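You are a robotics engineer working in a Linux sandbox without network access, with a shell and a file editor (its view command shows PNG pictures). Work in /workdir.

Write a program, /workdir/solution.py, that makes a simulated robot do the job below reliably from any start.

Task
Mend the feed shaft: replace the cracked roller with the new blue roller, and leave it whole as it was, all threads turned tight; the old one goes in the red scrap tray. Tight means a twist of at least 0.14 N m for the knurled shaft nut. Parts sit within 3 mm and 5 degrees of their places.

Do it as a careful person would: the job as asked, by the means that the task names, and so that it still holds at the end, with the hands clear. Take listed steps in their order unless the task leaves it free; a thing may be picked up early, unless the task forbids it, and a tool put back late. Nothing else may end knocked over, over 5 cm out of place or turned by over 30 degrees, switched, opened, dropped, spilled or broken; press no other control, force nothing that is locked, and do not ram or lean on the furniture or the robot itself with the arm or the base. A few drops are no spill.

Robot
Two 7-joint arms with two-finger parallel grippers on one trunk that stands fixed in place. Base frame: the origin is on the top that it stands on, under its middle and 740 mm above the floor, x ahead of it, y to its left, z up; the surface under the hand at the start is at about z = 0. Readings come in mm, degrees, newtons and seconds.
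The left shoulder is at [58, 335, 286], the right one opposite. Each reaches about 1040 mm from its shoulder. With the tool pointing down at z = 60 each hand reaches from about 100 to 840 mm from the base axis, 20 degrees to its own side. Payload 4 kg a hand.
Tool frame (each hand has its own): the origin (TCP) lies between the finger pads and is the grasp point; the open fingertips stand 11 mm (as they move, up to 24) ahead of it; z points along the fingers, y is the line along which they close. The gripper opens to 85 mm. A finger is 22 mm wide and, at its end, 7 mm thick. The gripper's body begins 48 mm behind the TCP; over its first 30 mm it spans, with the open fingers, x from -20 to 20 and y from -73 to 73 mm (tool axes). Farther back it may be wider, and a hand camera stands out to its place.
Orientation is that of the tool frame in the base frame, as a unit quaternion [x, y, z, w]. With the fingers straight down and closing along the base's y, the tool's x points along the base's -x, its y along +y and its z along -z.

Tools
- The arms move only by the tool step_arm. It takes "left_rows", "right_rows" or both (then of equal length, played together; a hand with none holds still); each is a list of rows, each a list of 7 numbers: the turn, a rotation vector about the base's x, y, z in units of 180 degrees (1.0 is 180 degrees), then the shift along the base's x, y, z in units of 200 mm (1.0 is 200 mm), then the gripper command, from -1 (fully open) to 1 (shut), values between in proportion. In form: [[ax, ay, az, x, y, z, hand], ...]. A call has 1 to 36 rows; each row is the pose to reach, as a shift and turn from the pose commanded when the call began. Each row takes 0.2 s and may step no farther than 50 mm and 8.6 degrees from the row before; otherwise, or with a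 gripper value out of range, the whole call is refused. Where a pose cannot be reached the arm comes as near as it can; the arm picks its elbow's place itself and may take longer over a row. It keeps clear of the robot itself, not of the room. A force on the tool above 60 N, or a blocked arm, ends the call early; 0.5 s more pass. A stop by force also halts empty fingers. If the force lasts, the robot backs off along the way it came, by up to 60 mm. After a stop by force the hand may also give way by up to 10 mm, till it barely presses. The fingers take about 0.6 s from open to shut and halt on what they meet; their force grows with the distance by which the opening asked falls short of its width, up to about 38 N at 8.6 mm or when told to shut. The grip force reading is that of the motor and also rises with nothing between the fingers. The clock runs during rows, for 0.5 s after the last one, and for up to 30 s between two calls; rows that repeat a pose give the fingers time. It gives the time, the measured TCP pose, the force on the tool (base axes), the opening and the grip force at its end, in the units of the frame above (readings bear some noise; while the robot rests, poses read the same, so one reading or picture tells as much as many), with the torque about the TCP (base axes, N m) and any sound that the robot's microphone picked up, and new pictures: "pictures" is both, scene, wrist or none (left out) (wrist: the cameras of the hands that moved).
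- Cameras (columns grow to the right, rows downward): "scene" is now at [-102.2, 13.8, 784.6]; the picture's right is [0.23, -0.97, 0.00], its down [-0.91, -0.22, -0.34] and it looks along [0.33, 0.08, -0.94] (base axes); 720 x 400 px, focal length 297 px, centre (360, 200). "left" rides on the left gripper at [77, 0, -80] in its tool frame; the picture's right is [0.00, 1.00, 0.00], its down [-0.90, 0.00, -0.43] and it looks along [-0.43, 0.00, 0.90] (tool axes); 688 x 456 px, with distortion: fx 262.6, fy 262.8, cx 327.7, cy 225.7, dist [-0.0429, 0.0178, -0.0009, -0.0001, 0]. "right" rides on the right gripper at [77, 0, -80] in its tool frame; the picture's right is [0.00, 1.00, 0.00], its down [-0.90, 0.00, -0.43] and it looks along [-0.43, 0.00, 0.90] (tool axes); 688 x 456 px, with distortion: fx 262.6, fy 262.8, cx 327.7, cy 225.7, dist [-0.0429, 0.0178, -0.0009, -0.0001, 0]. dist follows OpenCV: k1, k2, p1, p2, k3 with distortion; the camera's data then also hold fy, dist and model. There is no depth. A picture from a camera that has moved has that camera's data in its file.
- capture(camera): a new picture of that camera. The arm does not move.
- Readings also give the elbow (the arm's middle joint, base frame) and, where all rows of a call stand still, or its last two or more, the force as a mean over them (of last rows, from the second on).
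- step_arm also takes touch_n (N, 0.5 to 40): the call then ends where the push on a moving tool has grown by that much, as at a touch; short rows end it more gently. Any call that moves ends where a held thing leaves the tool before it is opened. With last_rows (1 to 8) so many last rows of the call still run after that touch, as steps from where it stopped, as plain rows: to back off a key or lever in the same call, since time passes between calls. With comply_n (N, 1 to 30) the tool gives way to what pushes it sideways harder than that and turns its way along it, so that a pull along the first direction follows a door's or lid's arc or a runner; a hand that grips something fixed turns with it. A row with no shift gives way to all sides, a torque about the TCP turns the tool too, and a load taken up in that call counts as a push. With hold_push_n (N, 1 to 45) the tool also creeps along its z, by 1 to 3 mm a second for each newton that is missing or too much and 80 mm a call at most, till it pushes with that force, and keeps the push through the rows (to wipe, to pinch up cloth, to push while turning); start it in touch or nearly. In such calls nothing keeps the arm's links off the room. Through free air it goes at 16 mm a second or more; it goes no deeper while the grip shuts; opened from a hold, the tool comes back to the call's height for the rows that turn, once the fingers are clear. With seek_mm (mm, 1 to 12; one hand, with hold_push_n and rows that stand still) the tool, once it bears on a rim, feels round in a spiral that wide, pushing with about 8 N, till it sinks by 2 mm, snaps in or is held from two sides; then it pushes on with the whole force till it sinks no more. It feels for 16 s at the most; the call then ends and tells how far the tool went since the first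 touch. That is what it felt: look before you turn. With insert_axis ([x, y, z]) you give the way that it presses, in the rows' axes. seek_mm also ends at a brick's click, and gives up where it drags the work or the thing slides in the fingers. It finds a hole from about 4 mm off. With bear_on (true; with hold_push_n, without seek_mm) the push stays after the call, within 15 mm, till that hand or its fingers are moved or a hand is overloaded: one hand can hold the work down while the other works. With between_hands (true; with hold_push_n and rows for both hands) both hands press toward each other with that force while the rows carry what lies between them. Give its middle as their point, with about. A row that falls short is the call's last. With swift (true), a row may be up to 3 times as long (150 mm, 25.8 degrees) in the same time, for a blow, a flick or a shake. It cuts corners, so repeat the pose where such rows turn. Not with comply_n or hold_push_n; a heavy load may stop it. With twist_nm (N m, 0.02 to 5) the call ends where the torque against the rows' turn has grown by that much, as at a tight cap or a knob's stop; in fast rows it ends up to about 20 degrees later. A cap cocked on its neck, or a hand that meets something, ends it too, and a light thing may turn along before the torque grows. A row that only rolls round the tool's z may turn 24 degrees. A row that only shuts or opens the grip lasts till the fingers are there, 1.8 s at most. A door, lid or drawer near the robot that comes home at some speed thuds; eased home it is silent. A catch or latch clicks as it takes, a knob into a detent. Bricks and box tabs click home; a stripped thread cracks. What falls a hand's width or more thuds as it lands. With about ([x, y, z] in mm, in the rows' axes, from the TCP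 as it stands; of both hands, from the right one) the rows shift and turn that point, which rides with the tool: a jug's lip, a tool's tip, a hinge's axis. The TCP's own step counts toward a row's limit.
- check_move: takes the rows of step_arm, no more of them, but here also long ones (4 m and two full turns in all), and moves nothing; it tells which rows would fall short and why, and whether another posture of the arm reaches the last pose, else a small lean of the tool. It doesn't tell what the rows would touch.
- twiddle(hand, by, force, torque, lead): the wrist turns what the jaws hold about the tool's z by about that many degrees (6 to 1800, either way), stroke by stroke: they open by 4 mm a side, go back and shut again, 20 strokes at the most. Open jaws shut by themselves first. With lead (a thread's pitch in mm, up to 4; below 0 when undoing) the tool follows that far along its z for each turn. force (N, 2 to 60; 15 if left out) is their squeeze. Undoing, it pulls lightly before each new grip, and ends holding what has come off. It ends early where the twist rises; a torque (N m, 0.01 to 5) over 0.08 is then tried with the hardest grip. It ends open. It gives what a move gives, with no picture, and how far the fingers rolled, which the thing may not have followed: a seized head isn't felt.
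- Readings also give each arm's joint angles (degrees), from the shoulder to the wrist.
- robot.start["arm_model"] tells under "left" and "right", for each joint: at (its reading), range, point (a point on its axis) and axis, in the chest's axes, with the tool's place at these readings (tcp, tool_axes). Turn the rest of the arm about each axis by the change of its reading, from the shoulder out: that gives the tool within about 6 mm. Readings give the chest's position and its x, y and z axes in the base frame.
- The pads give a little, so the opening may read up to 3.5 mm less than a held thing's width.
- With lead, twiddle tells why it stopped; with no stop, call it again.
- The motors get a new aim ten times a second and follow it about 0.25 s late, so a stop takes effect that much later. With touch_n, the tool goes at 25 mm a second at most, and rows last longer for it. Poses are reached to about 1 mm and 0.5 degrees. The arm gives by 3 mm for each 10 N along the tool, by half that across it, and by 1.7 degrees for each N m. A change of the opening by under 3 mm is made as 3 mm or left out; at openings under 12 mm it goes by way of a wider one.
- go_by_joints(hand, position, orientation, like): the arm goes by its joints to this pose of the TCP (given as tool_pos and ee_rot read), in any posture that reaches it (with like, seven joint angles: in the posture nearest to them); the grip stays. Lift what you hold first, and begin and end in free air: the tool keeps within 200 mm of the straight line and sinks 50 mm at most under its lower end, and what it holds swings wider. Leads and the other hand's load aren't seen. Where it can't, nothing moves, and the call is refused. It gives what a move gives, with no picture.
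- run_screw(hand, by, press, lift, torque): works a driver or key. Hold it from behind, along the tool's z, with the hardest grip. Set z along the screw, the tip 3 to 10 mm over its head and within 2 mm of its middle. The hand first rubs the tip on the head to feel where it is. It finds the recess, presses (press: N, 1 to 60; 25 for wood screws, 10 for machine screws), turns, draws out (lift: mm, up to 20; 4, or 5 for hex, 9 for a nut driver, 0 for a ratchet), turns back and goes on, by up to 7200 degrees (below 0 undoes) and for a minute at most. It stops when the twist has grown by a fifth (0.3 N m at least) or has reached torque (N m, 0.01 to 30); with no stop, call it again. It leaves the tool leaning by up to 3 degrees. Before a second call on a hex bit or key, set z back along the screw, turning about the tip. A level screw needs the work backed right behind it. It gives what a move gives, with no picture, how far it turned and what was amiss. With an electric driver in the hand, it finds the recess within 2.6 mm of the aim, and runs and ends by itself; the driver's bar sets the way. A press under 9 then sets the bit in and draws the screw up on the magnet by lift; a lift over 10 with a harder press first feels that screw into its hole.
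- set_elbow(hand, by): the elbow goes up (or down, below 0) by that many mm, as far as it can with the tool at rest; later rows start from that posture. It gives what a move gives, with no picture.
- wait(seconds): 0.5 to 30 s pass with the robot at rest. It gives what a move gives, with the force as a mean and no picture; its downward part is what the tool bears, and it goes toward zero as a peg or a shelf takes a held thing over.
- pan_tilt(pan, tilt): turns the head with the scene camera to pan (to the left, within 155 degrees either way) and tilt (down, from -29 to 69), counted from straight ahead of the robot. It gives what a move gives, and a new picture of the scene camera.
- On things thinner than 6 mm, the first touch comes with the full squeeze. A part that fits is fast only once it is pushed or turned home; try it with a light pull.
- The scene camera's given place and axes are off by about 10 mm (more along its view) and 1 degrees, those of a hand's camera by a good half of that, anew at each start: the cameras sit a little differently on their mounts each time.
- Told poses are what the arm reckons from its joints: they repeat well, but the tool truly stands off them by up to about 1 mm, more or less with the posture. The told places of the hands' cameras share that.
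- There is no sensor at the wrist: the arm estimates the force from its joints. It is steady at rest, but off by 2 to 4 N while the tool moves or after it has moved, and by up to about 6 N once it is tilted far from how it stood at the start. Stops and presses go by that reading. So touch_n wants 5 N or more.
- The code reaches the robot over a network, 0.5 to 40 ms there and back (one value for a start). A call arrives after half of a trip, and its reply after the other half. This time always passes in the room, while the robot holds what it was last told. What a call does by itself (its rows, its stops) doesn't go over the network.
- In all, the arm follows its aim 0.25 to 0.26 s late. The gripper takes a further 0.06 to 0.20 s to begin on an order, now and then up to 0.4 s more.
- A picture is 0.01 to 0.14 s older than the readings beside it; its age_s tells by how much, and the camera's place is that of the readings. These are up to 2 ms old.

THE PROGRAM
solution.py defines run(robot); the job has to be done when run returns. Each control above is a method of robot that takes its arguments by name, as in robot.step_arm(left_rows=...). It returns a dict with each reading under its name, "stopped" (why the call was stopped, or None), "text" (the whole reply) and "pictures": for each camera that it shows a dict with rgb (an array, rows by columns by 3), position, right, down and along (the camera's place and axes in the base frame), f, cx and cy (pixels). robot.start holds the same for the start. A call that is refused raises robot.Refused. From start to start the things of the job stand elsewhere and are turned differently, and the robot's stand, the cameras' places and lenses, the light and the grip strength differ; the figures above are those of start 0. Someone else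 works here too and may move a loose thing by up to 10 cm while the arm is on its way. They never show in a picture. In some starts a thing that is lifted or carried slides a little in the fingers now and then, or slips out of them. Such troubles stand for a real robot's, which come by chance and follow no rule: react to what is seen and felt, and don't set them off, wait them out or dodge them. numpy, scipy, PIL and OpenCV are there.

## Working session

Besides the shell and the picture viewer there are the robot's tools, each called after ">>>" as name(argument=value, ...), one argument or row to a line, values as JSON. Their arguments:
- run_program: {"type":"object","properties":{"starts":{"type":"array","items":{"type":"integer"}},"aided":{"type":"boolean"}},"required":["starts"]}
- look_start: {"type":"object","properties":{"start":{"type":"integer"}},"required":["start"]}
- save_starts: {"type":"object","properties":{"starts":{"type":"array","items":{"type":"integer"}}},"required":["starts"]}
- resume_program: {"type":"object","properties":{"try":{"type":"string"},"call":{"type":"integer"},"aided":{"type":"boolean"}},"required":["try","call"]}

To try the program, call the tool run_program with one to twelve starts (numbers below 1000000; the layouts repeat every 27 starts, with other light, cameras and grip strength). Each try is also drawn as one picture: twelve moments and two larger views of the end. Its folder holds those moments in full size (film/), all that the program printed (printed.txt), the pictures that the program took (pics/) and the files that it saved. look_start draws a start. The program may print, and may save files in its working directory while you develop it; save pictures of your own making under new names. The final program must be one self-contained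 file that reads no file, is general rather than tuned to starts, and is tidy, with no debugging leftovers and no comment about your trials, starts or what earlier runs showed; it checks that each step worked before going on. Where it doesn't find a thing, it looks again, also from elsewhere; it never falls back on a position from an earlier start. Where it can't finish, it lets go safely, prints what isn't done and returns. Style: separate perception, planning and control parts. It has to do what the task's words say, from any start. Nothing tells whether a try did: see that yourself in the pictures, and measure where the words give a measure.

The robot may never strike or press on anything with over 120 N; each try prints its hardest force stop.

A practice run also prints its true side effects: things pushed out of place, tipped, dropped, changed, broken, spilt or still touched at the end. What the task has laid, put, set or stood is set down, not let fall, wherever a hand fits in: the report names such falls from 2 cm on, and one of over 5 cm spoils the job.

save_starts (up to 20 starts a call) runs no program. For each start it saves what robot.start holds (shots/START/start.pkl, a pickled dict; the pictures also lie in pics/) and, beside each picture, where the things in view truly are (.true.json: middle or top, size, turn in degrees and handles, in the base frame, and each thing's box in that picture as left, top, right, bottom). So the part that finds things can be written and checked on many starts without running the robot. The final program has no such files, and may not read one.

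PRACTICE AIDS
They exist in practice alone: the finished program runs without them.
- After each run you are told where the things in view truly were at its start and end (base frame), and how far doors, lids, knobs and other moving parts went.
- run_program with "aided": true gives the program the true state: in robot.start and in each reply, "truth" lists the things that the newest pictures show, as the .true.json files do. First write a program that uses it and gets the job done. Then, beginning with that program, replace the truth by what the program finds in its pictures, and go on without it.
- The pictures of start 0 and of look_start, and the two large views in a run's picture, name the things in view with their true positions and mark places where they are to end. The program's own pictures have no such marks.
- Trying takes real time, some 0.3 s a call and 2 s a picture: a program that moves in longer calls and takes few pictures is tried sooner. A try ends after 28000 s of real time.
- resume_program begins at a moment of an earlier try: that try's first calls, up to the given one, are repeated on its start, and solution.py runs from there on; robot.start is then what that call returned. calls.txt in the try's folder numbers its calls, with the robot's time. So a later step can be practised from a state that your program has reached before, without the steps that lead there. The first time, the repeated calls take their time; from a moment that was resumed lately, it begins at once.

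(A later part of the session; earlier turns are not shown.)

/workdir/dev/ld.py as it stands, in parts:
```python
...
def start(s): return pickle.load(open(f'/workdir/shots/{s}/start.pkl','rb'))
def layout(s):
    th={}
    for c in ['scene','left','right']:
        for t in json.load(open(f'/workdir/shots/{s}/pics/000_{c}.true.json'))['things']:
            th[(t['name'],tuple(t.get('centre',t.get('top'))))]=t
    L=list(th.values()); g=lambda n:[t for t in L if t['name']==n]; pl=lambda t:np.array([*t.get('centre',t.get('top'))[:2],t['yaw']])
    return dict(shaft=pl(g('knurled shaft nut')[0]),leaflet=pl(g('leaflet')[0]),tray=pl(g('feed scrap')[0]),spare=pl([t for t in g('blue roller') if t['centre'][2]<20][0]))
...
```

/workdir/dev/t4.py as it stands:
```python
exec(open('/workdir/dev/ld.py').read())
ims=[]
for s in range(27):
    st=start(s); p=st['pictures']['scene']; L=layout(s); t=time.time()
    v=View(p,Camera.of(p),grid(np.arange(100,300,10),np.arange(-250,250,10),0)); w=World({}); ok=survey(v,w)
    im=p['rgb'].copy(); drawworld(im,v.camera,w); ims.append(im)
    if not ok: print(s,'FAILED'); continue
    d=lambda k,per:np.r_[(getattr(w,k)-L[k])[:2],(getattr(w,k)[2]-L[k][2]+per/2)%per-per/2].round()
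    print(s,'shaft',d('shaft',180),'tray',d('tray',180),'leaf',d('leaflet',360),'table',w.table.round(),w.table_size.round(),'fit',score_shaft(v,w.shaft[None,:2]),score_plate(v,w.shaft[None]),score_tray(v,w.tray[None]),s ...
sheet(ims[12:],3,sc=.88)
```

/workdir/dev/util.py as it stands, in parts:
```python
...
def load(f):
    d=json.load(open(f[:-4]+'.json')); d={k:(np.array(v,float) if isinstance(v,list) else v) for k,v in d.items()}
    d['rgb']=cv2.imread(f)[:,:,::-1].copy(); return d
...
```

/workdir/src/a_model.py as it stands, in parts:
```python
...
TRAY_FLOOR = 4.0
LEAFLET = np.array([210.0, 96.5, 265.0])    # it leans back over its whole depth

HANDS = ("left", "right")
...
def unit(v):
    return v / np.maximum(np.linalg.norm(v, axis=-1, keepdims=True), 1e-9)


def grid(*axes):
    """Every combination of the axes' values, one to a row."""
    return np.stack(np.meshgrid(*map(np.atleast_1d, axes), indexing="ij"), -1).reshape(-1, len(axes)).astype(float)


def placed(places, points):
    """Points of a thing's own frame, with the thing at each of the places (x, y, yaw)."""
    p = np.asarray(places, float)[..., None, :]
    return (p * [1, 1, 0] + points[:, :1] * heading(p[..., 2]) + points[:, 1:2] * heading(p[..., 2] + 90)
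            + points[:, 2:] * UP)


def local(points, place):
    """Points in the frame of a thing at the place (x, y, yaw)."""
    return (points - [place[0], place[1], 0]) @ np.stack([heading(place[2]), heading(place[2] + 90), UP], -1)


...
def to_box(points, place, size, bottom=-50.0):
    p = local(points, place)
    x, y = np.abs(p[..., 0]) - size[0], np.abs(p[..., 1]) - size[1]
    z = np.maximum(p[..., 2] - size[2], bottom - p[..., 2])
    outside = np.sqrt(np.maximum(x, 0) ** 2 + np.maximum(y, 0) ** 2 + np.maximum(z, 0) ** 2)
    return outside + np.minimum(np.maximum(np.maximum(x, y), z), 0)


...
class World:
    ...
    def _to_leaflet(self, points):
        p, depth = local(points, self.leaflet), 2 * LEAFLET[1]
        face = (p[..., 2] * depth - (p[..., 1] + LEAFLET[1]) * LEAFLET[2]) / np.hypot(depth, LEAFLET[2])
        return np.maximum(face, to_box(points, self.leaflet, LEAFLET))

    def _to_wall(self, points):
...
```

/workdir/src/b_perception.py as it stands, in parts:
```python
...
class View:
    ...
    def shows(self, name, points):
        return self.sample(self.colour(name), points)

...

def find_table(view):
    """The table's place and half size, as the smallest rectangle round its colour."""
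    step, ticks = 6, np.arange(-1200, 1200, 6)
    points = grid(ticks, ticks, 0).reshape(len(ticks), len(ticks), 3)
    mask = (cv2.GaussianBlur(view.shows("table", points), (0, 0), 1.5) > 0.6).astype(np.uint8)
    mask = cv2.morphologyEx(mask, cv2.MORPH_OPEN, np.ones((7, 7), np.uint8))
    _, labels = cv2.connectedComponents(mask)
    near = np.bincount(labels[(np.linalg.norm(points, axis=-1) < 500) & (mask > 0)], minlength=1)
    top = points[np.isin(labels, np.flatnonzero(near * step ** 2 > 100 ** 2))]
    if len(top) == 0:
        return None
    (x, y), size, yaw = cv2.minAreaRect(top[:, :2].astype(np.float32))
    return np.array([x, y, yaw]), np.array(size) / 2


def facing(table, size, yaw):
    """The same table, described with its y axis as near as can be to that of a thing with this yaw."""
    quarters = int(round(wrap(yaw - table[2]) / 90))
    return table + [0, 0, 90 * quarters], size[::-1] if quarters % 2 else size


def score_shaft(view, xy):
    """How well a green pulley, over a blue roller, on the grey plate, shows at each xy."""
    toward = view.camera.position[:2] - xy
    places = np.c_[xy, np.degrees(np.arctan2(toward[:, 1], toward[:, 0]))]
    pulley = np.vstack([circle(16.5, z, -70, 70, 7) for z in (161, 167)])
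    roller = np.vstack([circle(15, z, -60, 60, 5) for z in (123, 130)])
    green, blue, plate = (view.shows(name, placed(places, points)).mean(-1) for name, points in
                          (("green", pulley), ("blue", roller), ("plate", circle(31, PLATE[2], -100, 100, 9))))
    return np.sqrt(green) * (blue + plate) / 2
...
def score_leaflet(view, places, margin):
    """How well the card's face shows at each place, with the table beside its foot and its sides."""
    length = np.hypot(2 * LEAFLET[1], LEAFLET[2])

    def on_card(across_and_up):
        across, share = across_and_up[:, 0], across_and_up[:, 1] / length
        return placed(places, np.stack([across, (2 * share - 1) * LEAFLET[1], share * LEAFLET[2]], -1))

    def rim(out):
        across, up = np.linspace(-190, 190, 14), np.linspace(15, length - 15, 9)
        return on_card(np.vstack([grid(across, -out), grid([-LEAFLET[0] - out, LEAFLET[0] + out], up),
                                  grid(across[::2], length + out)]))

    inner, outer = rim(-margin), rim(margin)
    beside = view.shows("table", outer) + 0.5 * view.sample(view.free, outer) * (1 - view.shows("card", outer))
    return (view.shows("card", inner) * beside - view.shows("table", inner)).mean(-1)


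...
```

View /workdir/pics/m.png

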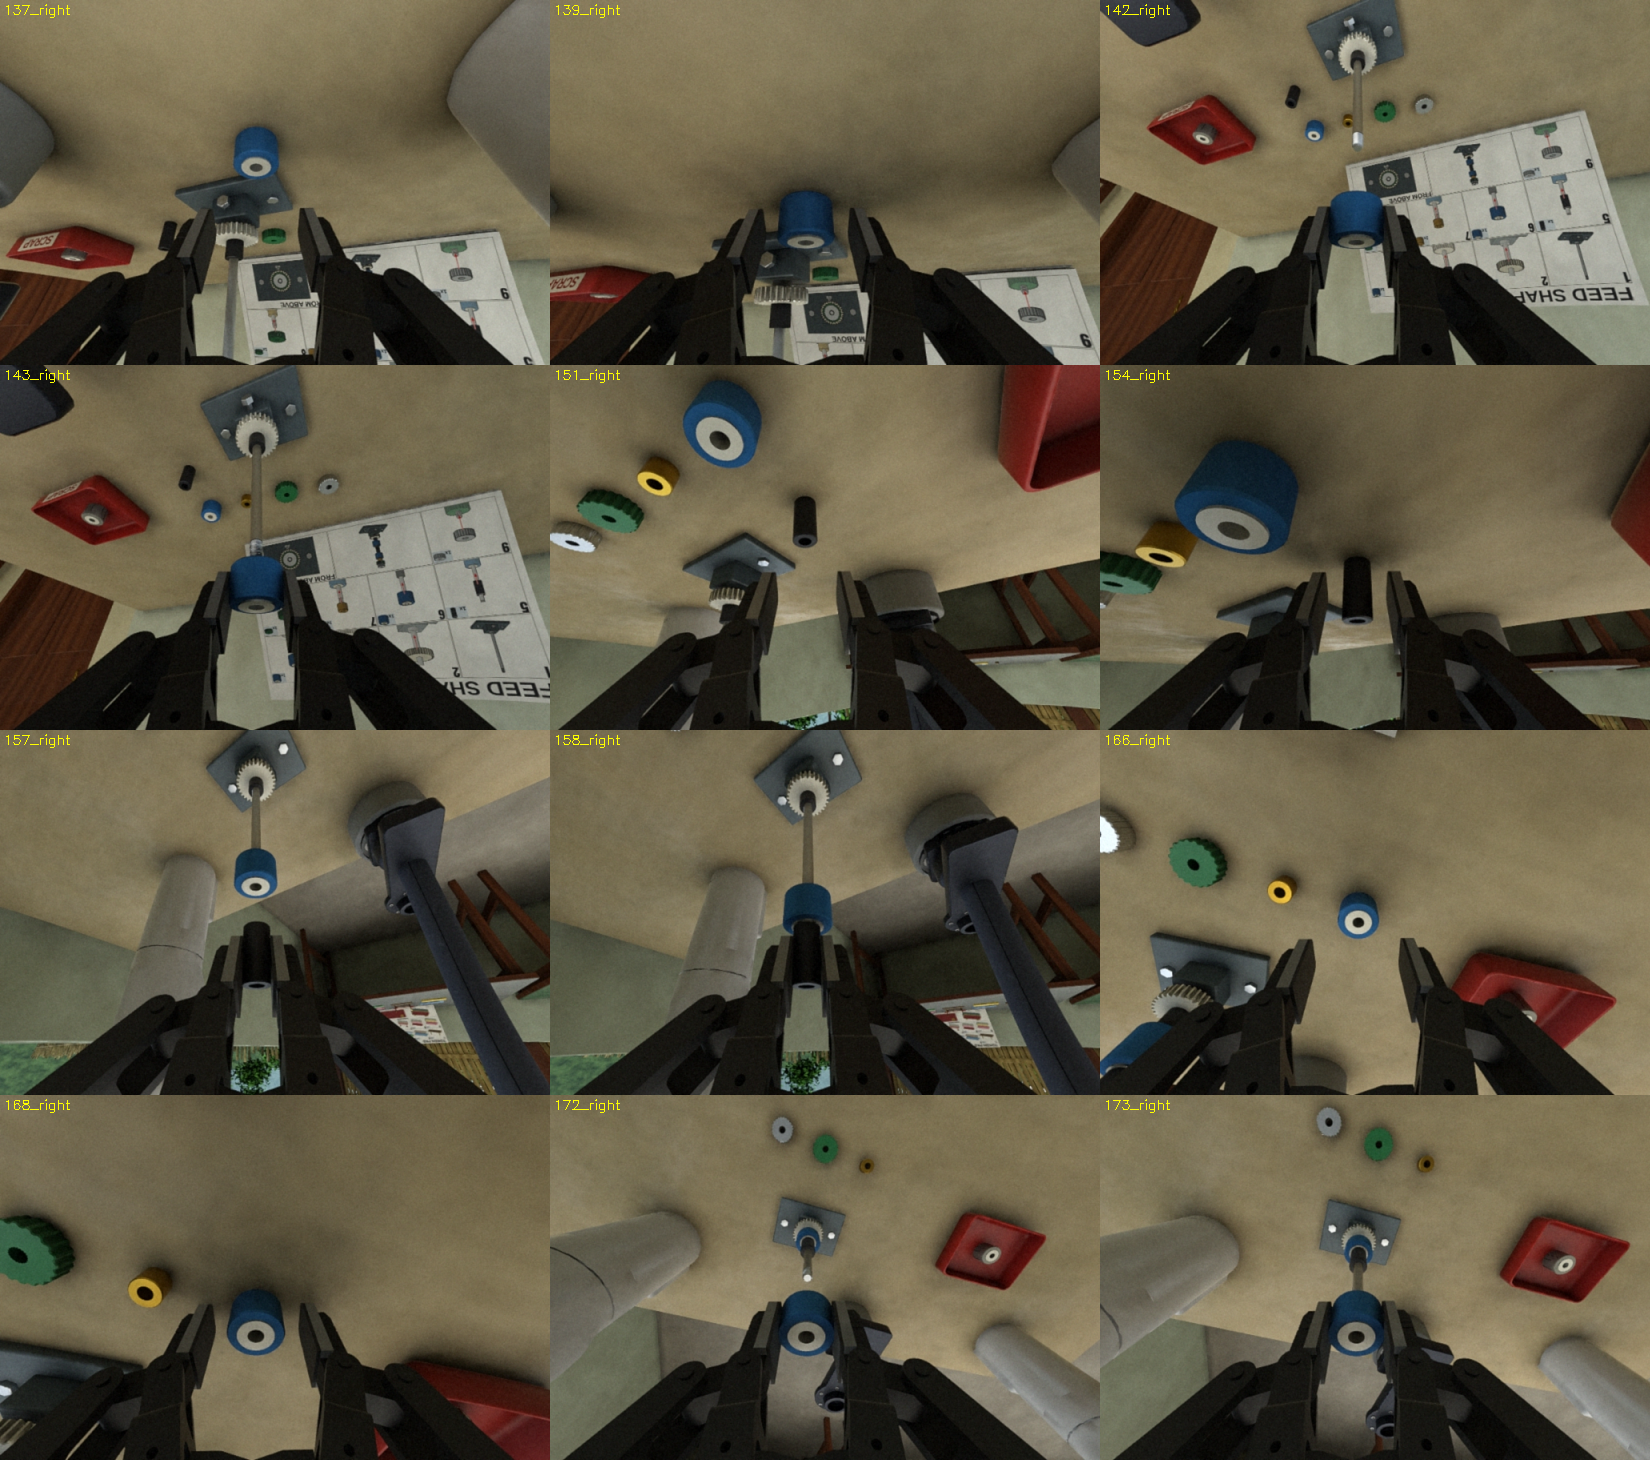

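View /workdir/start0/pics/000_scene.png

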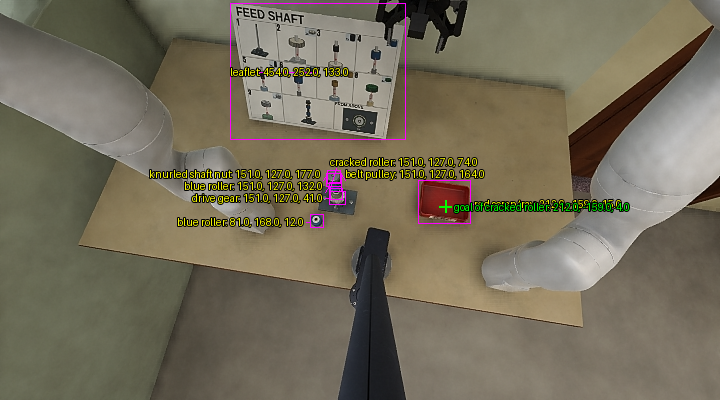

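```bash
cd /workdir && cat > /tmp/a.py <<'E'
exec(open('/workdir/dev/ld.py').read())
for s in range(27):
    th={}
    for c in ['scene','left','right']:
        for t in json.load(open(f'/workdir/shots/{s}/pics/000_{c}.true.json'))['things']:
            th[(t['name'],tuple(t.get('centre',t.get('top'))))]=t
    L=layout(s); st=start(s)
    print(s,[(k[0][:9],k[1][2]) for k in sorted(th,key=lambda k:k[1][2]) if 'roller' in k[0]],'shaft',L['shaft'],'spare',L['spare'][:2],'tray',L['tray'],'leaf',L['leaflet'],np.round(st['left_tool_pos']),np.round(st['right_tool_pos']))
print(start(0)['arm_model']['right'])
E
python3 /tmp/a.py; cat dev/feas.py; cat runs/006_start0/printed.txt | cut -c1-220 | sed -n 1,30p
```

```text
0 [('blue roll', 12.0), ('cracked r', 74.0), ('blue roll', 132.0)] shaft [151. 127. -86.] spare [ 81. 168.] tray [ 212. -159.  -86.] leaf [454. 252. -86.] [317. 442. 459.] [375.  17. 364.]
1 [('blue roll', 12.0), ('cracked r', 74.0), ('blue roll', 132.0)] shaft [170. 186. -95.] spare [261.  76.] tray [ 186. -106.  -95.] leaf [445.  72. -81.] [374. 504. 416.] [373.  52. 388.]
2 [('blue roll', 12.0), ('cracked r', 74.0), ('blue roll', 132.0)] shaft [181. 114. -95.] spare [81. 73.] tray [183. -53. 117.] leaf [ 489.   90. -103.] [411. 473. 392.] [376. -13. 371.]
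3 [('blue roll', 12.0), ('cracked r', 74.0), ('blue roll', 132.0)] shaft [142. 143. -84.] spare [208.  34.] tray [ 213. -141.  -84.] leaf [444. 275. -74.] [383. 386. 450.] [375. -33. 394.]
4 [('blue roll', 12.0), ('cracked r', 74.0), ('blue roll', 132.0)] shaft [159. 143. -85.] spare [170. 232.] tray [ 224. -142.  -85.] leaf [505.  61. -85.] [323. 481. 425.] [370.  68. 414.]
5 [('blue roll', 12.0), ('cracked r', 74.0), ('blue roll', 132.0)] shaft [141.  55. -94.] spare [200.  20.] tray [141. -94.  82.] leaf [436.  16. -89.] [340. 161. 452.] [ 356. -121.  409.]
6 [('blue roll', 12.0), ('cracked r', 74.0), ('blue roll', 132.0)] shaft [118.  84. -86.] spare [172. -26.] tray [ 178. -202.  -86.] leaf [427.  78. -93.] [352. 133. 388.] [ 347. -144.  459.]
7 [('blue roll', 12.0), ('cracked r', 74.0), ('blue roll', 132.0)] shaft [143. 171. -89.] spare [261. 171.] tray [ 191. -117.  -89.] leaf [454. 162. -92.] [362. 532. 368.] [376.   2. 342.]
8 [('blue roll', 12.0), ('cracked r', 74.0), ('blue roll', 132.0)] shaft [ 68. 152. -92.] spare [105. -15.] tray [ 100. -139.  -92.] leaf [ 359.   31. -110.] [332. 430. 452.] [375.  29. 342.]
9 [('blue roll', 12.0), ('cracked r', 74.0), ('blue roll', 132.0)] shaft [145.  95. -90.] spare [196. 165.] tray [ 184. -195.  -90.] leaf [466.  80. -98.] [284. 247. 445.] [377.  -2. 450.]
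10 [('blue roll', 12.0), ('cracked r', 74.0), ('blue roll', 132.0)] shaft [170. 152. -92.] spare [116.  27.] tray [ 201. -139.  -92.] leaf [ 486.   61. -101.] [399. 484. 385.] [376. -10. 342.]
11 [('blue roll', 12.0), ('cracked r', 74.0), ('blue roll', 132.0)] shaft [184. 103. -96.] spare [ 49. -90.] tray [207. -55. -35.] leaf [ 490.  -59. -110.] [312. 209. 408.] [366. -88. 422.]
12 [('blue roll', 12.0), ('cracked r', 74.0), ('blue roll', 132.0)] shaft [148. 121. -87.] spare [ 36. -89.] tray [ 202. -167.  -87.] leaf [430. 117. -78.] [316. 203. 451.] [ 362. -101.  386.]
13 [('blue roll', 12.0), ('cracked r', 74.0), ('blue roll', 132.0)] shaft [163. 161. -87.] spare [184. -13.] tray [ 216. -127.  -87.] leaf [421. 214. -88.] [280. 251. 455.] [376. -12. 446.]
14 [('blue roll', 12.0), ('cracked r', 74.0), ('blue roll', 132.0)] shaft [117. 214. -84.] spare [ 25. 106.] tray [186. -71. -84.] leaf [386. 370. -85.] [428. 458. 371.] [376.  14. 341.]
15 [('blue roll', 12.0), ('cracked r', 74.0), ('blue roll', 132.0)] shaft [194. 208. -97.] spare [ 91. -21.] tray [200. -85. -97.] leaf [491. 200. -97.] [391. 490. 380.] [376.  10. 342.]
16 [('blue roll', 12.0), ('cracked r', 74.0), ('blue roll', 132.0)] shaft [ 77. 162. -85.] spare [81. 42.] tray [ 142. -123.  -85.] leaf [256. 315. -81.] [372. 396. 410.] [375.  34. 342.]
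17 [('blue roll', 12.0), ('cracked r', 74.0), ('blue roll', 132.0)] shaft [116. 100. -90.] spare [218.  83.] tray [151. -39. -76.] leaf [369. 185. -89.] [332. 431. 423.] [375.  27. 410.]
18 [('blue roll', 12.0), ('cracked r', 74.0), ('blue roll', 132.0)] shaft [ 173. -267.  -46.] spare [ 211. -526.] tray [ 286. -350.  -48.] leaf [359. -18. -31.] [452. -82. 371.] [ 369. -442.  385.]
19 [('blue roll', 12.0), ('cracked r', 74.0), ('blue roll', 132.0)] shaft [ 116. -133.  -48.] spare [ 151. -244.] tray [ 247. -374.  -63.] leaf [353. -50. -55.] [369. -72. 402.] [ 308. -448.  430.]
20 [('blue roll', 12.0), ('cracked r', 74.0), ('blue roll', 132.0)] shaft [155.  -9. -92.] spare [146.  98.] tray [ 187. -141. -118.] leaf [451.  61. -86.] [345. 150. 402.] [ 346. -146.  450.]
21 [('blue roll', 12.0), ('cracked r', 74.0), ('blue roll', 132.0)] shaft [163. 216. -90.] spare [216.  86.] tray [202. -75. -90.] leaf [ 413.  165. -103.] [355. 517. 393.] [376.  20. 411.]
22 [('blue roll', 12.0), ('cracked r', 74.0), ('blue roll', 132.0)] shaft [160. 100. -90.] spare [243.  54.] tray [ 201. -190.  -90.] leaf [384. 120. -87.] [403. 221. 387.] [368. -77. 429.]
23 [('blue roll', 12.0), ('cracked r', 74.0), ('blue roll', 132.0)] shaft [129. 173. -95.] spare [239. 171.] tray [121. -11.  74.] leaf [ 467.   62. -100.] [361. 406. 434.] [376.   5. 342.]
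24 [('blue roll', 12.0), ('cracked r', 74.0), ('blue roll', 132.0)] shaft [121.  96. -94.] spare [222. 114.] tray [122. -85.  79.] leaf [ 423.    5. -110.] [421. 465. 382.] [376. -14. 382.]
25 [('blue roll', 12.0), ('cracked r', 74.0), ('blue roll', 132.0)] shaft [173. 168. -91.] spare [101. 245.] tray [ 207. -123.  -91.] leaf [354. 254. -84.] [342. 422. 422.] [374.  37. 393.]
26 [('blue roll', 12.0), ('cracked r', 74.0), ('blue roll', 132.0)] shaft [145.  72. -85.] spare [ 116. -127.] tray [ 212. -213.  -85.] leaf [407. 192. -66.] [364. 101. 399.] [ 322. -196.  438.]
{'at': [47.95, 21.51, 0.62, 69.22, -0.29, 89.29, 132.68], 'range': [[-175.0, 175.0], [-126.0, 126.0], [-175.0, 175.0], [2.0, 145.0], [-175.0, 175.0], [-117.0, 117.0], [-175.0, 175.0]], 'point': [[60.0, -330.0, -128.3], [64.0, -333.6, 0.0], [120.4, -280.6, 195.8], [167.4, -219.0, 391.5], [303.8, -61.3, 388.8], [375.4, 16.7, 387.4], [375.1, 16.9, 220.0]], 'axis': [[0.0, 0.0, 1.0], [-0.7426, 0.6698, 0.0], [-0.2456, -0.2723, -0.9304], [-0.7358, 0.6772, -0.004], [-0.6772, -0.7357, 0.0127], [-0.7358, 0.6772, 0.0011], [0.001, -0.0005, 1.0]], 'slides': [False, False, False, False, False, False, False], 'tcp': [375.0, 17.0, 77.9], 'tool_axes': [[-1.0, -0.0009, 0.001], [-0.0009, 1.0, 0.0005], [-0.001, 0.0005, -1.0]]}
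import sys,json,pickle; sys.path.insert(0,'dev')
from kin import *
def layout(s):
    th={}
    for s2 in (s,):
      for c in ['scene','left','right']:
        for t in json.load(open(f'shots/{s2}/pics/000_{c}.true.json'))['things']:
            th[(t['name'],tuple(t.get('centre',t.get('top'))))]=t
    L=list(th.values()); g=lambda n:[t for t in L if t['name']==n]
    return dict(shaft=g('knurled shaft nut')[0],leaf=g('leaflet')[0],tray=g('feed scrap')[0] if g('feed scrap') else None,spare=[t for t in g('blue roller') if t['centre'][2]<20][0])
if __name__=='__main__':
  AZ=np.arange(-180,180,10.)
  for s in range(27):
    st=pickle.load(open(f'shots/{s}/start.pkl','rb')); L=layout(s); sx,sy=L['shaft']['centre'][:2]
    print('==',s,(sx,sy),L['spare']['centre'][:2],L['tray']['top'][:2])
    for hand in ('left','right'):
        K=Kin(st,hand)
        def feas(xy,zs,tilt,w,stack):
            R=tool_matrix(AZ,tilt); ok=np.full(len(AZ),99.); jm=ok.copy()
            for z in zs:
                p=np.array([*xy,z])-16*R[...,2]; q,e,wr,m=K.solve(p,R); b=hand_balls(w)
                P=p[:,None]+np.einsum('nij,bj->nbi',R,b[:,:3])
                d=[d_robot(P),d_leaf(P,L['leaf']['centre'],L['leaf']['yaw'])]
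                if stack: d+=[d_cyl(P,sx,sy,stack,183),d_box(P,np.array([*L['tray']['top'][:2],15]),L['tray']['yaw'],np.array([65,50,15]))]
                ok=np.minimum(ok,(np.min(d,0)-b[:,3]).min(1)); jm=np.minimum(jm,m)
            return ''.join(' ' if j<3 else '.' if c<4 else 'o' if c<15 else '#' for c,j in zip(ok,jm))
        print('  ',hand[0],'|'+'|'.join([feas((sx,sy),[77,150,240],30,46,0),feas((sx,sy),[134,240],0,46,0),feas(L['spare']['centre'][:2],[15,100,230],30,46,5),feas(L['spare']['centre'][:2],[15,100,230],0,46,5),feas(L['tray']['top'][:2],[20,230],30,46,0)])+'|')
1  t 12.4 pos [250.2   0.4 379.9] err [ 0.2  0.4 -0.1] F [ 0.3 -0.8 -1.1] M [ 0.16 -0.05 -0.07] w 85.3 ff 0.0 q [  60.    9.    0.   83.    0.   88. -100.] []
2  t 14.9 pos [152.  127.  240.7] err [1.  0.  0.7] F [ 0.8  0.2 -0.7] M [-0.12  0.05 -0.07] w 42.4 ff 0.1 q [  76.   25.   -3.   87.    1.   68. -130.] []
3  t 16.5 pos [151.6 126.8 197.8] err [ 0.6 -0.2  0.3] F [1.1 0.2 0.5] M [-0.08  0.22 -0.04] w 42.4 ff 0.1 q [  76.   27.   -3.   92.    2.   61. -130.] []
4 roll 235 t 21.2 pos [149.5 126.7 199.1] err [-1.5 -0.3  1.6] F [-3.3 -0.7  1.3] M [ 0.14  0.09 -0.08] w 27.3 ff 37.4 q [ 38.  54. -83.  91.  54.  84.  60.] []
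5 roll -235 t 25.7 pos [151.1 127.  198.1] err [0.1 0.  0.6] F [ 0.4  1.4 -0.5] M [-0.26 -0.04 -0.07] w 42.4 ff 0.0 q [120.  42.  70.  94. -40.  74. -92.] []
   truth [('knurled shaft nut', [151.0, 127.0, 178.0], 0, 141.0)]
7  t 27.2 pos [151.2 126.9 198.1] err [ 0.2 -0.1 -0.2] F [ 0.8  1.3 -0.3] M [-0.28  0.05 -0.05] w 42.4 ff 0.1 q [119.  41.  70.  94. -40.  74. -92.] []
8 roll 235 t 31.5 pos [150.1 126.8 199.2] err [-0.9 -0.2  0.9] F [-3.8 -3.3 -0.4] M [-0.2   0.15 -0.08] w 27.3 ff 37.9 q [ 39.  50. -76.  91.  49.  79.  65.] []
9 roll -235 t 36.7 pos [151.3 126.8 198.1] err [ 0.3 -0.2 -0.2] F [0.9 0.6 0.4] M [-0.23  0.08 -0.02] w 42.4 ff 0.0 q [120.  42.  71.  94. -41.  74. -91.] []
10  t 37.4 pos [151.1 126.7 199.1] err [ 0.1 -0.3 -0. ] F [ 0.9  0.1 -0.6] M [-0.18  0.08 -0.04] w 42.4 ff 0.1 q [120.  42.  71.  94. -41.  74. -92.] []
11 roll 235 t 41.5 pos [150.2 127.  200.1] err [-0.8  0.   1. ] F [-2.5 -2.2 -0.8] M [-0.3   0.19 -0.09] w 27.6 ff 38.5 q [ 39.  50. -77.  91.  49.  79.  65.] []
12 roll -235 t 46.4 pos [150.8 126.7 199.1] err [-0.2 -0.3 -0. ] F [-0.1  0.5 -0.9] M [-0.17 -0.06  0.02] w 42.4 ff 0.0 q [120.  42.  71.  94. -40.  74. -92.] []
13  t 47.1 pos [151.2 126.8 200. ] err [ 0.2 -0.2  0.1] F [-0.4  0.8 -0.5] M [-0.2  -0.11 -0.02] w 42.4 ff 0.0 q [119.  41.  71.  94. -40.  74. -92.] []
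14 roll 235 t 51.4 pos [150.4 126.9 201. ] err [-0.6 -0.1  1.1] F [-4.  -3.6  0.2] M [ 0.    0.05 -0.06] w 27.6 ff 37.9 q [ 39.  50. -77.  90.  49.  79.  64.] []
15 roll -235 t 56.4 pos [150.5 127.2 200. ] err [-0.5  0.2  0.1] F [-0.5  1.7 -0.7] M [-0.33 -0.15  0.01] w 41.6 ff 0.0 q [120.  41.  70.  94. -40.  74. -93.] []
   truth [('knurled shaft nut', [151.0, 127.0, 180.0], 0, 132.0)]
17  t 57.2 pos [150.7 127.  200.7] err [-0.3  0.  -0.1] F [ 0.   1.  -0.8] M [-0.23 -0.09  0.  ] w 41.6 ff 0.1 q [120.  41.  70.  93. -40.  74. -92.] []
18 roll 235 t 61.3 pos [150.8 127.  201.8] err [-0.2  0.   1. ] F [-2.  -2.6 -1.3] M [-0.28  0.22 -0.08] w 28.1 ff 37.9 q [ 39.  50. -77.  90.  49.  80.  65.] []
19 roll -235 t 66.2 pos [150.8 126.8 201.2] err [-0.2 -0.2  0.4] F [-0.9  0.6 -0.9] M [-0.11 -0.18 -0.03] w 42.1 ff 0.1 q [120.  41.  70.  94. -40.  74. -92.] []
20  t 66.9 pos [150.9 126.7 201. ] err [-0.1 -0.3 -0.6] F [-1.1  0.7 -0.9] M [-0.11 -0.22 -0.01] w 42.1 ff 0.0 q [119.  41.  70.  94. -40.  74. -92.] []
21 roll 235 t 71.2 pos [150.1 126.8 202.2] err [-0.9 -0.2  0.6] F [-4.3 -3.2 -0.6] M [-0.02  0.1  -0.2 ] w 28.1 ff 37.5 q [ 39.  50. -77.  90.  49.  80.  64.] []
22 roll -235 t 76.3 pos [150.8 127.4 201. ] err [-0.2  0.4 -0.6] F [ 0.5 -1.   0. ] M [ 0.19 -0.04 -0.02] w 42.1 ff 0.1 q [119.  41.  70.  93. -40.  74. -92.] []
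23  t 77.1 pos [150.4 127.5 202.1] err [-0.6  0.5 -0.3] F [ 0.4  0.  -0.7] M [ 0.05 -0.07 -0.04] w 42.1 ff 0.0 q [119.  41.  70.  93. -40.  74. -92.] []
24 roll 235 t 81.3 pos [149.7 126.7 203.3] err [-1.3 -0.3  0.9] F [-4.7 -2.7 -0.5] M [-0.15  0.03 -0.07] w 27.6 ff 37.7 q [ 39.  50. -77.  90.  49.  80.  64.] []
25 roll -235 t 86.4 pos [150.8 127.  202. ] err [-0.2  0.  -0.4] F [ 1.2 -0.5  0.5] M [-0.03 -0.08 -0.09] w 41.6 ff 0.1 q [119.  41.  70.  94. -40.  74. -93.] []
   truth [('knurled shaft nut', [151.0, 127.0, 183.0], 0, 119.0)]
27  t 87.2 pos [150.9 126.8 202.8] err [-0.1 -0.2 -0.4] F [ 0.7 -0.8  1.4] M [-0.02 -0.16 -0.12] w 41.6 ff 0.0 q [119.  40.  70.  94. -39.  74. -93.] []
28 roll 235 t 91.7 pos [150.2 126.8 204. ] err [-0.8 -0.2  0.8] F [-5.7 -2.5 -1.1] M [-0.17 -0.12 -0.07] w 27.3 ff 37.4 q [ 39.  50. -78.  90.  49.  80.  65.] []
29 pull t 93.0 pos [150.3 126.7 204. ] err [ -0.7  -0.3 -11.2] F [-3.7 -2.3 -0.3] M [-0.02 -0.08 -0.07] w 27.3 ff 37.8 q [ 39.  50. -78.  90.  49.  80.  65.] ["stopped in row 4 (right hand): the force on the tool changed
30 roll -235 t 97.0 pos [150.6 126.6 204.1] err [ 0.3 -0.1  0.1] F [ 0.5 -0.4 -0.2] M [0.   0.01 0.03] w 42.4 ff 0.0 q [120.  42.  72.  93. -41.  75. -92.] []
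```

```bash
cd /workdir && ls runs; grep -l twiddle runs/*/solution.py; for f in runs/00[1-5]*/printed.txt; do echo $f; grep -i -E "twiddle|rolled" $f | cut -c1-420 | head -8; done; cat dev/e4.py | sed -n 30,80p; cut -c1-250 runs/007*/printed.txt | tail -32
```

```text
003_start0
004_start0
005_start0
006_start0
006_start27
006_start54
007_start0
008_start0
runs/004_start0/solution.py
runs/005_start0/solution.py
runs/003_start0/printed.txt
runs/004_start0/printed.txt
fingers rolled: -360.0
fingers rolled: -360.0
fingers rolled: -360.0
fingers rolled: -360.0
runs/005_start0/printed.txt
14 tw t 106.2 pos [150.5 126.7 199.6] err [-0.5 -0.3  3.1] F [0.  0.7 0.4] M [-0.07 -0.03 -0.02] w 42.4 ff 0.0 q [ 39.  49. -76.  91.  49.  79. 170.] ['fingers rolled: -791.0', 'strokes: 6']
16 tw t 175.2 pos [150.8 126.8 202.2] err [0.3 0.1 2.6] F [ 1.3  0.  -0.1] M [0.05 0.18 0.02] w 41.1 ff 0.0 q [ 39.  49. -76.  91.  48.  78. 171.] ['fingers rolled: -720.0', 'strokes: 5']
18 tw t 242.7 pos [150.1 127.7 210.9] err [-0.7  0.9  8.7] F [ 0.5  0.3 -0.7] M [ 0.05  0.1  -0.1 ] w 27.3 ff 37.4 q [ 38.  50. -78.  89.  48.  81. 171.] ['fingers rolled: -720.0', 'strokes: 5', 'stopped: it has come off its thread and is still held']
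    A.go(at(xy,max(seat-3,170),part,az),step=2,touch_n=6,tag='enter')
    if A.last['stopped'] and 'nut' not in part:
        A.last=A.robot.step_arm(right_rows=[[0,0,0,0,0,0,1.]]*3,hold_push_n=8,seek_mm=4,insert_axis=[0,0,-1]); A.sync(); A.show('seek')
    if 'nut' in part: return
    p=at(xy,seat-3,part,az); p[:2]=A.p[:2]
    A.go(p,step=5,touch_n=12,tag='slide',pictures='wrist'); A.go(w=d+18,tag='open'); A.go(at(xy,205,part,az),step=25,tag='up')
def run(robot):
    robot=Log(robot)
    A=Arm(robot,'right'); nut='knurled shaft nut'
    A.joints([250,0,380],-40,0); A.show()
    A.go([*S,240],(-50,0),w=42)
    for k in range(11):
        zb=min(171+1.25*k*235/360,179)
        A.go(at(S,zb,nut,0),step=10)
        roll(A,235,1.)
        if k>=7:
            A.go(A.p+[0,0,12],step=2,touch_n=8,tag='pull')
            if not A.last['stopped']: break
        roll(A,-235,gcmd(42))
        if k%3==0: truth(robot,nut)
    truth(robot,nut)
    A.go(A.p+[0,0,30],pictures='wrist')
    A.go(None,(60,0))
    spots={nut:(260,200),'belt pulley':(260,140),'brass bush':(260,80),'blue roller':(260,20),'long spacer':(190,20),'cracked roller':(212,-159)}
    place(A,nut,spots[nut],20)
    for part in list(spots)[1:]:
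        d,h,seat,tilt,gz=PARTS[part]; az=-30 if tilt else 20
        A.go(at(S,205,part,az),(az,tilt),w=d+18,pictures='wrist'); A.go(at(S,seat+30,part,az),step=20); A.go(at(S,seat,part,az),step=5,touch_n=12,tag='at '+part,pictures='wrist')
        A.go(g=1.,tag='grip',pictures='wrist'); A.go(at(S,190,part,az),step=5,touch_n=25,tag='pull'); A.go(at(S,225,part,az),pictures='wrist')
        place(A,part,spots[part],20 if not tilt else -30 if 'long' in part else 40,4 if 'crack' in part else 0)
    A.go([200,60,300],(100,30))
    pick(A,'spare',np.array([81,168.]),165); insert(A,'spare',165)
    A.go([200,60,300],(70,30))
    for part,off in (('long spacer',(0,0)),('blue roller',(0.8,0)),('brass bush',(0,1.5)),('belt pulley',(2.2,0)),(nut,(0,0))):
        az=-30 if PARTS[part][3] else 20
        pick(A,part,np.array(spots[part],float),az); insert(A,part,az,np.array(off))
    truth(robot,nut)
      nut [([151.0, 127.0, 180.0], 0, 176.0, {})] az 100.6
19 roll -150 t 408.3 pos [150.7 126.4 199.1] err [-0.1 -0.4 -1.1] F [ 3.1 -1.6 -0.2] M [0. 0. 0.] w 27.3 ff 37.7 q [ 104.   30.   40.   93.  -21.   64. -110.] []
      nut [([151.0, 127.0, 180.0], 0, 26.0, {})] az -49.9
20 roll 149 t 411.5 pos [151.  127.4 200. ] err [ 0.2  0.6 -0.2] F [ 0.2 -1.1 -0.2] M [0.04 0.02 0.04] w 40.3 ff 0.0 q [ 39.  50. -76.  90.  49.  79. -20.] []
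      nut [([151.0, 127.0, 180.0], 0, 25.0, {})] az 100.3
21 roll -150 t 414.6 pos [150.5 126.8 199.5] err [-0.3  0.  -0.2] F [3.5 1.2 0.2] M [-0.24  0.09  0.05] w 26.8 ff 37.5 q [ 105.   30.   40.   93.  -21.   64. -109.] []
      nut [([151.0, 127.0, 179.0], 0, -125.0, {})] az -50.1
22 roll 150 t 417.3 pos [150.8 127.3 199.6] err [ 0.   0.5 -0.1] F [0.6 0.  0.7] M [-0.07  0.07  0.05] w 40.3 ff 0.0 q [ 39.  50. -76.  91.  49.  79. -20.] []
      nut [([151.0, 127.0, 179.0], 0, -125.0, {})] az 100.7
23 roll -150 t 420.5 pos [150.5 126.6 198.4] err [-0.3 -0.2 -0.8] F [ 3.6 -0.1  0.1] M [0.02 0.12 0.03] w 26.8 ff 37.1 q [ 104.   30.   40.   93.  -21.   64. -109.] []
      nut [([151.0, 127.0, 179.0], 0, 85.0, {})] az -49.9
24 roll 149 t 423.2 pos [151.1 127.6 199.1] err [ 0.3  0.8 -0.1] F [ 0.6  0.2 -1.5] M [-0.11  0.07 -0.03] w 40.3 ff 0.1 q [ 39.  50. -76.  91.  49.  79. -20.] []
      nut [([151.0, 127.0, 179.0], 0, 85.0, {})] az 100.6
25 roll -150 t 426.4 pos [150.9 126.5 197.7] err [ 0.1 -0.3 -1. ] F [ 3.4 -2.3  0.3] M [0.09 0.04 0.05] w 26.8 ff 38.3 q [ 104.   30.   40.   93.  -21.   64. -109.] []
      nut [([151.0, 127.0, 178.0], 0, -65.0, {})] az -49.9
26 roll 149 t 429.2 pos [150.8 127.5 198.4] err [ 0.   0.7 -0.3] F [ 1.  -0.2 -1.4] M [0.02 0.13 0.06] w 40.0 ff 0.1 q [ 39.  50. -76.  91.  49.  79. -20.] []
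      nut [([151.0, 127.0, 178.0], 0, -65.0, {})] az 100.3
27 roll -150 t 432.1 pos [150.9 126.5 197.3] err [ 0.1 -0.3 -0.9] F [ 3.5 -4.  -0.1] M [-0.03  0.04  0.13] w 26.8 ff 38.0 q [ 105.   30.   40.   94.  -21.   64. -109.] []
      nut [([151.0, 127.0, 178.0], 0, 145.0, {})] az -50.3
28 roll 150 t 435.5 pos [151.1 127.2 198.2] err [0.3 0.4 0. ] F [-1.1 -0.6 -0.9] M [-0.04 -0.18 -0.07] w 40.3 ff 0.0 q [ 39.  50. -76.  91.  49.  79. -20.] []
      nut [([151.0, 127.0, 178.0], 0, 144.0, {})] az 100.5
29 roll -150 t 439.7 pos [150.8 126.6 197.2] err [ 0.  -0.2 -0.5] F [ 3.3 -1.7 -0.4] M [-0.1  -0.1   0.05] w 27.3 ff 37.0 q [ 105.   30.   40.   94.  -21.   64. -109.] []
      nut [([151.0, 127.0, 177.0], 0, -6.0, {})] az -49.8
30 roll 149 t 443.3 pos [150.9 126.9 197.1] err [ 0.1  0.1 -0.6] F [ 1.2  0.4 -0.6] M [-0.1   0.07 -0.02] w 40.3 ff 0.0 q [ 39.  50. -76.  91.  49.  78. -20.] []
      nut [([151.0, 127.0, 177.0], 0, -6.0, {})] az 100.6
31 roll -150 t 445.2 pos [149.8 126.4 196.7] err [-1.  -0.4 -0.5] F [-1.  -3.1 -0.2] M [ 0.03 -0.15 -0.16] w 26.8 ff 38.0 q [ 52.  34. -42.  91.  24.  65. -47.] ['stopped in row 5 (right hand): the torque grew by the amount asked; the commanded pose 
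      nut [([151.0, 127.0, 177.0], 0, -52.0, {})] az 52.9
stopped in row 5 (right hand): the torque grew by the amount asked; the commanded pose is now the measured one
32  t 446.8 pos [149.9 126.4 196.7] err [-0.9 -0.4 -0.5] F [-1.2 -3.2 -0.2] M [ 0.06 -0.1  -0.18] w 26.8 ff 38.2 q [ 52.  34. -42.  91.  24.  65. -47.] []
33  t 447.9 pos [150.9 127.3 196.5] err [ 0.1  0.5 -0.7] F [-0.4  0.1 -1. ] M [ 0.   -0.11  0.04] w 42.4 ff 0.1 q [ 52.  34. -42.  91.  24.  65. -46.] []
34  t 449.4 pos [152.  127.1 235.9] err [ 1.2  0.3 -1.3] F [ 0.1 -0.4 -0.4] M [0.01 0.05 0.07] w 42.4 ff 0.0 q [ 52.  31. -43.  87.  22.  71. -44.] []
      nut [([151.0, 127.0, 177.0], 0, -52.0, {})] az 53.5
```

```bash
cd /workdir && python3 - <<'E'
import re
p='src/a_model.py'; s=open(p).read()
s=s.replace("LEAFLET = np.array([210.0, 96.5, 265.0])    # it leans back over its whole depth\n",
"LEAFLET = np.array([210.0, 96.5, 265.0])    # with its stand\nLEAFLET_LEAN = 142.0                        # how far the card's top stands behind its foot\n")
s=s.replace("""        p, depth = local(points, self.leaflet), 2 * LEAFLET[1]
        face = (p[..., 2] * depth - (p[..., 1] + LEAFLET[1]) * LEAFLET[2]) / np.hypot(depth, LEAFLET[2])
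        return np.maximum(face, to_box(points, self.leaflet, LEAFLET))
""","""        normal = unit(np.array([0, -LEAFLET[2], LEAFLET_LEAN]))
        face = (local(points, self.leaflet) + [0, LEAFLET[1], 0]) @ normal
        return np.maximum(face, to_box(points, self.leaflet, LEAFLET))
""")
open(p,'w').write(s)
p='src/b_perception.py'; s=open(p).read()
s=s.replace("length = np.hypot(2 * LEAFLET[1], LEAFLET[2])","length = np.hypot(LEAFLET_LEAN, LEAFLET[2])")
s=s.replace("(2 * share - 1) * LEAFLET[1], share * LEAFLET[2]","share * LEAFLET_LEAN - LEAFLET[1], share * LEAFLET[2]")
a=s.index("def find_table"); b=s.index("def facing")
s=s[:a]+'''def find_table(view):
    """The table's place and half size, as the rectangle that its colour fills best."""
    step, ticks = 6, np.arange(-1200, 1200, 6)
    points = grid(ticks, ticks, 0).reshape(len(ticks), len(ticks), 3)
    mask = (cv2.GaussianBlur(view.shows("table", points), (0, 0), 1.5) > 0.6).astype(np.uint8)
    mask = cv2.morphologyEx(mask, cv2.MORPH_OPEN, np.ones((7, 7), np.uint8))
    _, labels = cv2.connectedComponents(mask)
    near = np.bincount(labels[(np.linalg.norm(points, axis=-1) < 500) & (mask > 0)], minlength=1)
    top = points[np.isin(labels, np.flatnonzero(near * step ** 2 > 100 ** 2))]
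    if len(top) == 0:
        return None

    def profiles(yaw):
        along = local(top, (0, 0, yaw))
        return [np.histogram(along[:, k], np.arange(-1800, 1800, 12))[0] for k in (0, 1)]

    def sharpness(yaw):
        return sum(np.sort(np.abs(p[2:] - p[:-2]))[-4:].sum() for p in map(smooth, profiles(yaw)))

    def smooth(profile):
        return np.convolve(profile, [0.25, 0.5, 0.25], "same")

    yaw = max(np.arange(0.5, 90), key=sharpness)
    ends = np.array([np.flatnonzero(p > 0.3 * p.max())[[0, -1]] + [0, 1] for p in map(smooth, profiles(yaw))]) * 12 - 1800
    x, y, _ = placed((0, 0, yaw), np.r_[ends.mean(1), 0][None])[0]
    return np.array([x, y, yaw]), (ends[:, 1] - ends[:, 0]) / 2


'''+s[b:]
open(p,'w').write(s)
E
python3 dev/t4.py
```

```text
0 shaft [ 9. 14.  1.] tray [ 8. 14.  0.] leaf [12. 17. -0.] table [289. 155. -86.] [660. 360.] fit [0.73] [0.88] [1.] [0.99] 1.0
1 shaft [-8. -4. -0.] tray [-3. -8.  2.] leaf [-5.  3.  1.] table [244. 159. -94.] [654. 318.] fit [0.48] [0.75] [1.] [0.87] 0.8
2 shaft [ 2. 12. -2.] tray [3. 9. 0.] leaf [ 8. 11.  1.] table [310. 114. 266.] [678. 372.] fit [0.69] [0.74] [0.98] [1.] 0.9
3 shaft [12. 37. -1.] tray [13. 33. -1.] leaf [18. 53.  0.] table [282. 202. -84.] [678. 372.] fit [0.59] [0.82] [1.] [0.74] 1.0
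4 shaft [ 1. -5. -0.] tray [  3. -11.  -1.] leaf [ 6. -6.  0.] table [288. 136. -84.] [672. 360.] fit [0.6] [0.82] [0.99] [0.93] 0.8
5 shaft [-3. -6. -6.] tray [-9.  4. -1.] leaf [-7.  1.  0.] table [256.  40. -94.] [648. 348.] fit [0.42] [0.49] [0.84] [0.97] 0.8
6 shaft [ 0. -0.  0.] tray [-0.  5. -1.] leaf [0. 4. 1.] table [247.  74. -86.] [642. 348.] fit [0.65] [0.54] [0.97] [0.92] 0.8
7 shaft [-10.   5.  -1.] tray [-16.  10.   0.] leaf [-16.   5.  -0.] table [254. 175. -88.] [648. 354.] fit [0.69] [0.56] [0.98] [0.93] 0.8
8 shaft [ 2. -1. -1.] tray [-0. -3.  0.] leaf [ 4. -2.  0.] table [190. 133. 268.] [654. 354.] fit [0.43] [0.58] [0.99] [1.08] 0.9
9 shaft [25. -6. -2.] tray [18. -1. -1.] leaf [ 23. -10.   0.] table [301.  87. 270.] [642. 360.] fit [0.57] [0.62] [0.97] [1.08] 0.9
10 shaft [-0. -9. -3.] tray [ -8. -14.  -3.] leaf [ -2. -16.   0.] table [294. 131. 268.] [672. 360.] fit [0.61] [0.63] [0.96] [1.02] 0.9
11 shaft [ 2. 16.  0.] tray [-2. 15.  1.] leaf [-0. 15.  0.] table [311. 103. 264.] [660. 360.] fit [0.64] [0.72] [0.98] [1.11] 0.9
12 shaft [-17.  13.  -1.] tray [-17.  21.   0.] leaf [-20.  15.  -0.] table [262. -62. -86.] [846. 354.] fit [0.53] [0.62] [0.92] [1.02] 1.4
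13 shaft [15. -4. -2.] tray [10. -3. -0.] leaf [16. -4. -0.] table [307. 122. -88.] [624. 360.] fit [0.63] [0.56] [0.92] [0.97] 0.8
14 shaft [ -3. -13.  -1.] tray [ -4. -12.   0.] leaf [ -7. -15.   2.] table [237. 202. -84.] [654. 354.] fit [0.65] [0.59] [0.99] [0.82] 0.9
15 shaft [-12.   9.   2.] tray [-9.  2.  1.] leaf [-5. 18.  1.] table [312. 194. -96.] [672. 360.] fit [0.62] [0.86] [1.] [1.03] 0.9
16 shaft [ 3.  4. -0.] tray [ 5. -5. -1.] leaf [5. 1. 2.] table [210. 161. -86.] [660. 366.] fit [0.54] [0.8] [0.99] [0.81] 0.9
17 shaft [ 3. 13.  0.] tray [-2. 12. -0.] leaf [-2.  8.  0.] table [233.  86. -90.] [612. 342.] fit [0.19] [0.42] [0.83] [0.98] 0.9
18 shaft [14.  8. -1.] tray [17.  6. -1.] leaf [25.  6.  1.] table [ 413. -292.  -46.] [510. 354.] fit [0.62] [0.81] [0.83] [0.68] 0.6
19 shaft [-5. -6.  1.] tray [-10.  -1.   2.] leaf [-9. -2.  0.] table [ 345. -179.  -44.] [468. 354.] fit [0.63] [0.53] [0.94] [1.11] 0.6
20 shaft [ 8.  2. -1.] tray [ 9.  1. -0.] leaf [15.  5.  1.] table [294.  -8. -92.] [672. 366.] fit [0.71] [0.77] [1.] [0.96] 0.9
21 shaft [ 3. 17. -2.] tray [-3. 16. -2.] leaf [ 3. 12. -0.] table [290. 231. 270.] [666. 360.] fit [0.68] [0.76] [1.] [1.04] 1.0
22 shaft [15. 22.  1.] tray [13. 12. -1.] leaf [20. 29.  1.] table [307. 123. -90.] [678. 378.] fit [0.54] [0.66] [0.9] [1.] 0.9
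23 shaft [-17.  29.   1.] tray [-15.  29.   1.] leaf [-18.  34.   1.] table [228. 196. 266.] [654. 348.] fit [0.58] [0.61] [0.82] [0.95] 0.8
24 shaft [ -8. -14.   0.] tray [-11. -10.   0.] leaf [-12. -14.  -0.] table [231.  40. 266.] [594. 348.] fit [0.47] [0.8] [0.91] [1.02] 0.8
25 shaft [-7.  2. -3.] tray [-11.  -1.  -2.] leaf [-8.  1. -0.] table [274. -97. -92.] [414. 360.] fit [0.53] [0.63] [0.99] [1.21] 0.5
26 shaft [ 4. -2.  6.] tray [ 2. 12.  0.] leaf [-1.  5.  1.] table [264.  72. -84.] [642. 342.] fit [0.5] [0.47] [0.95] [0.9] 0.9
```

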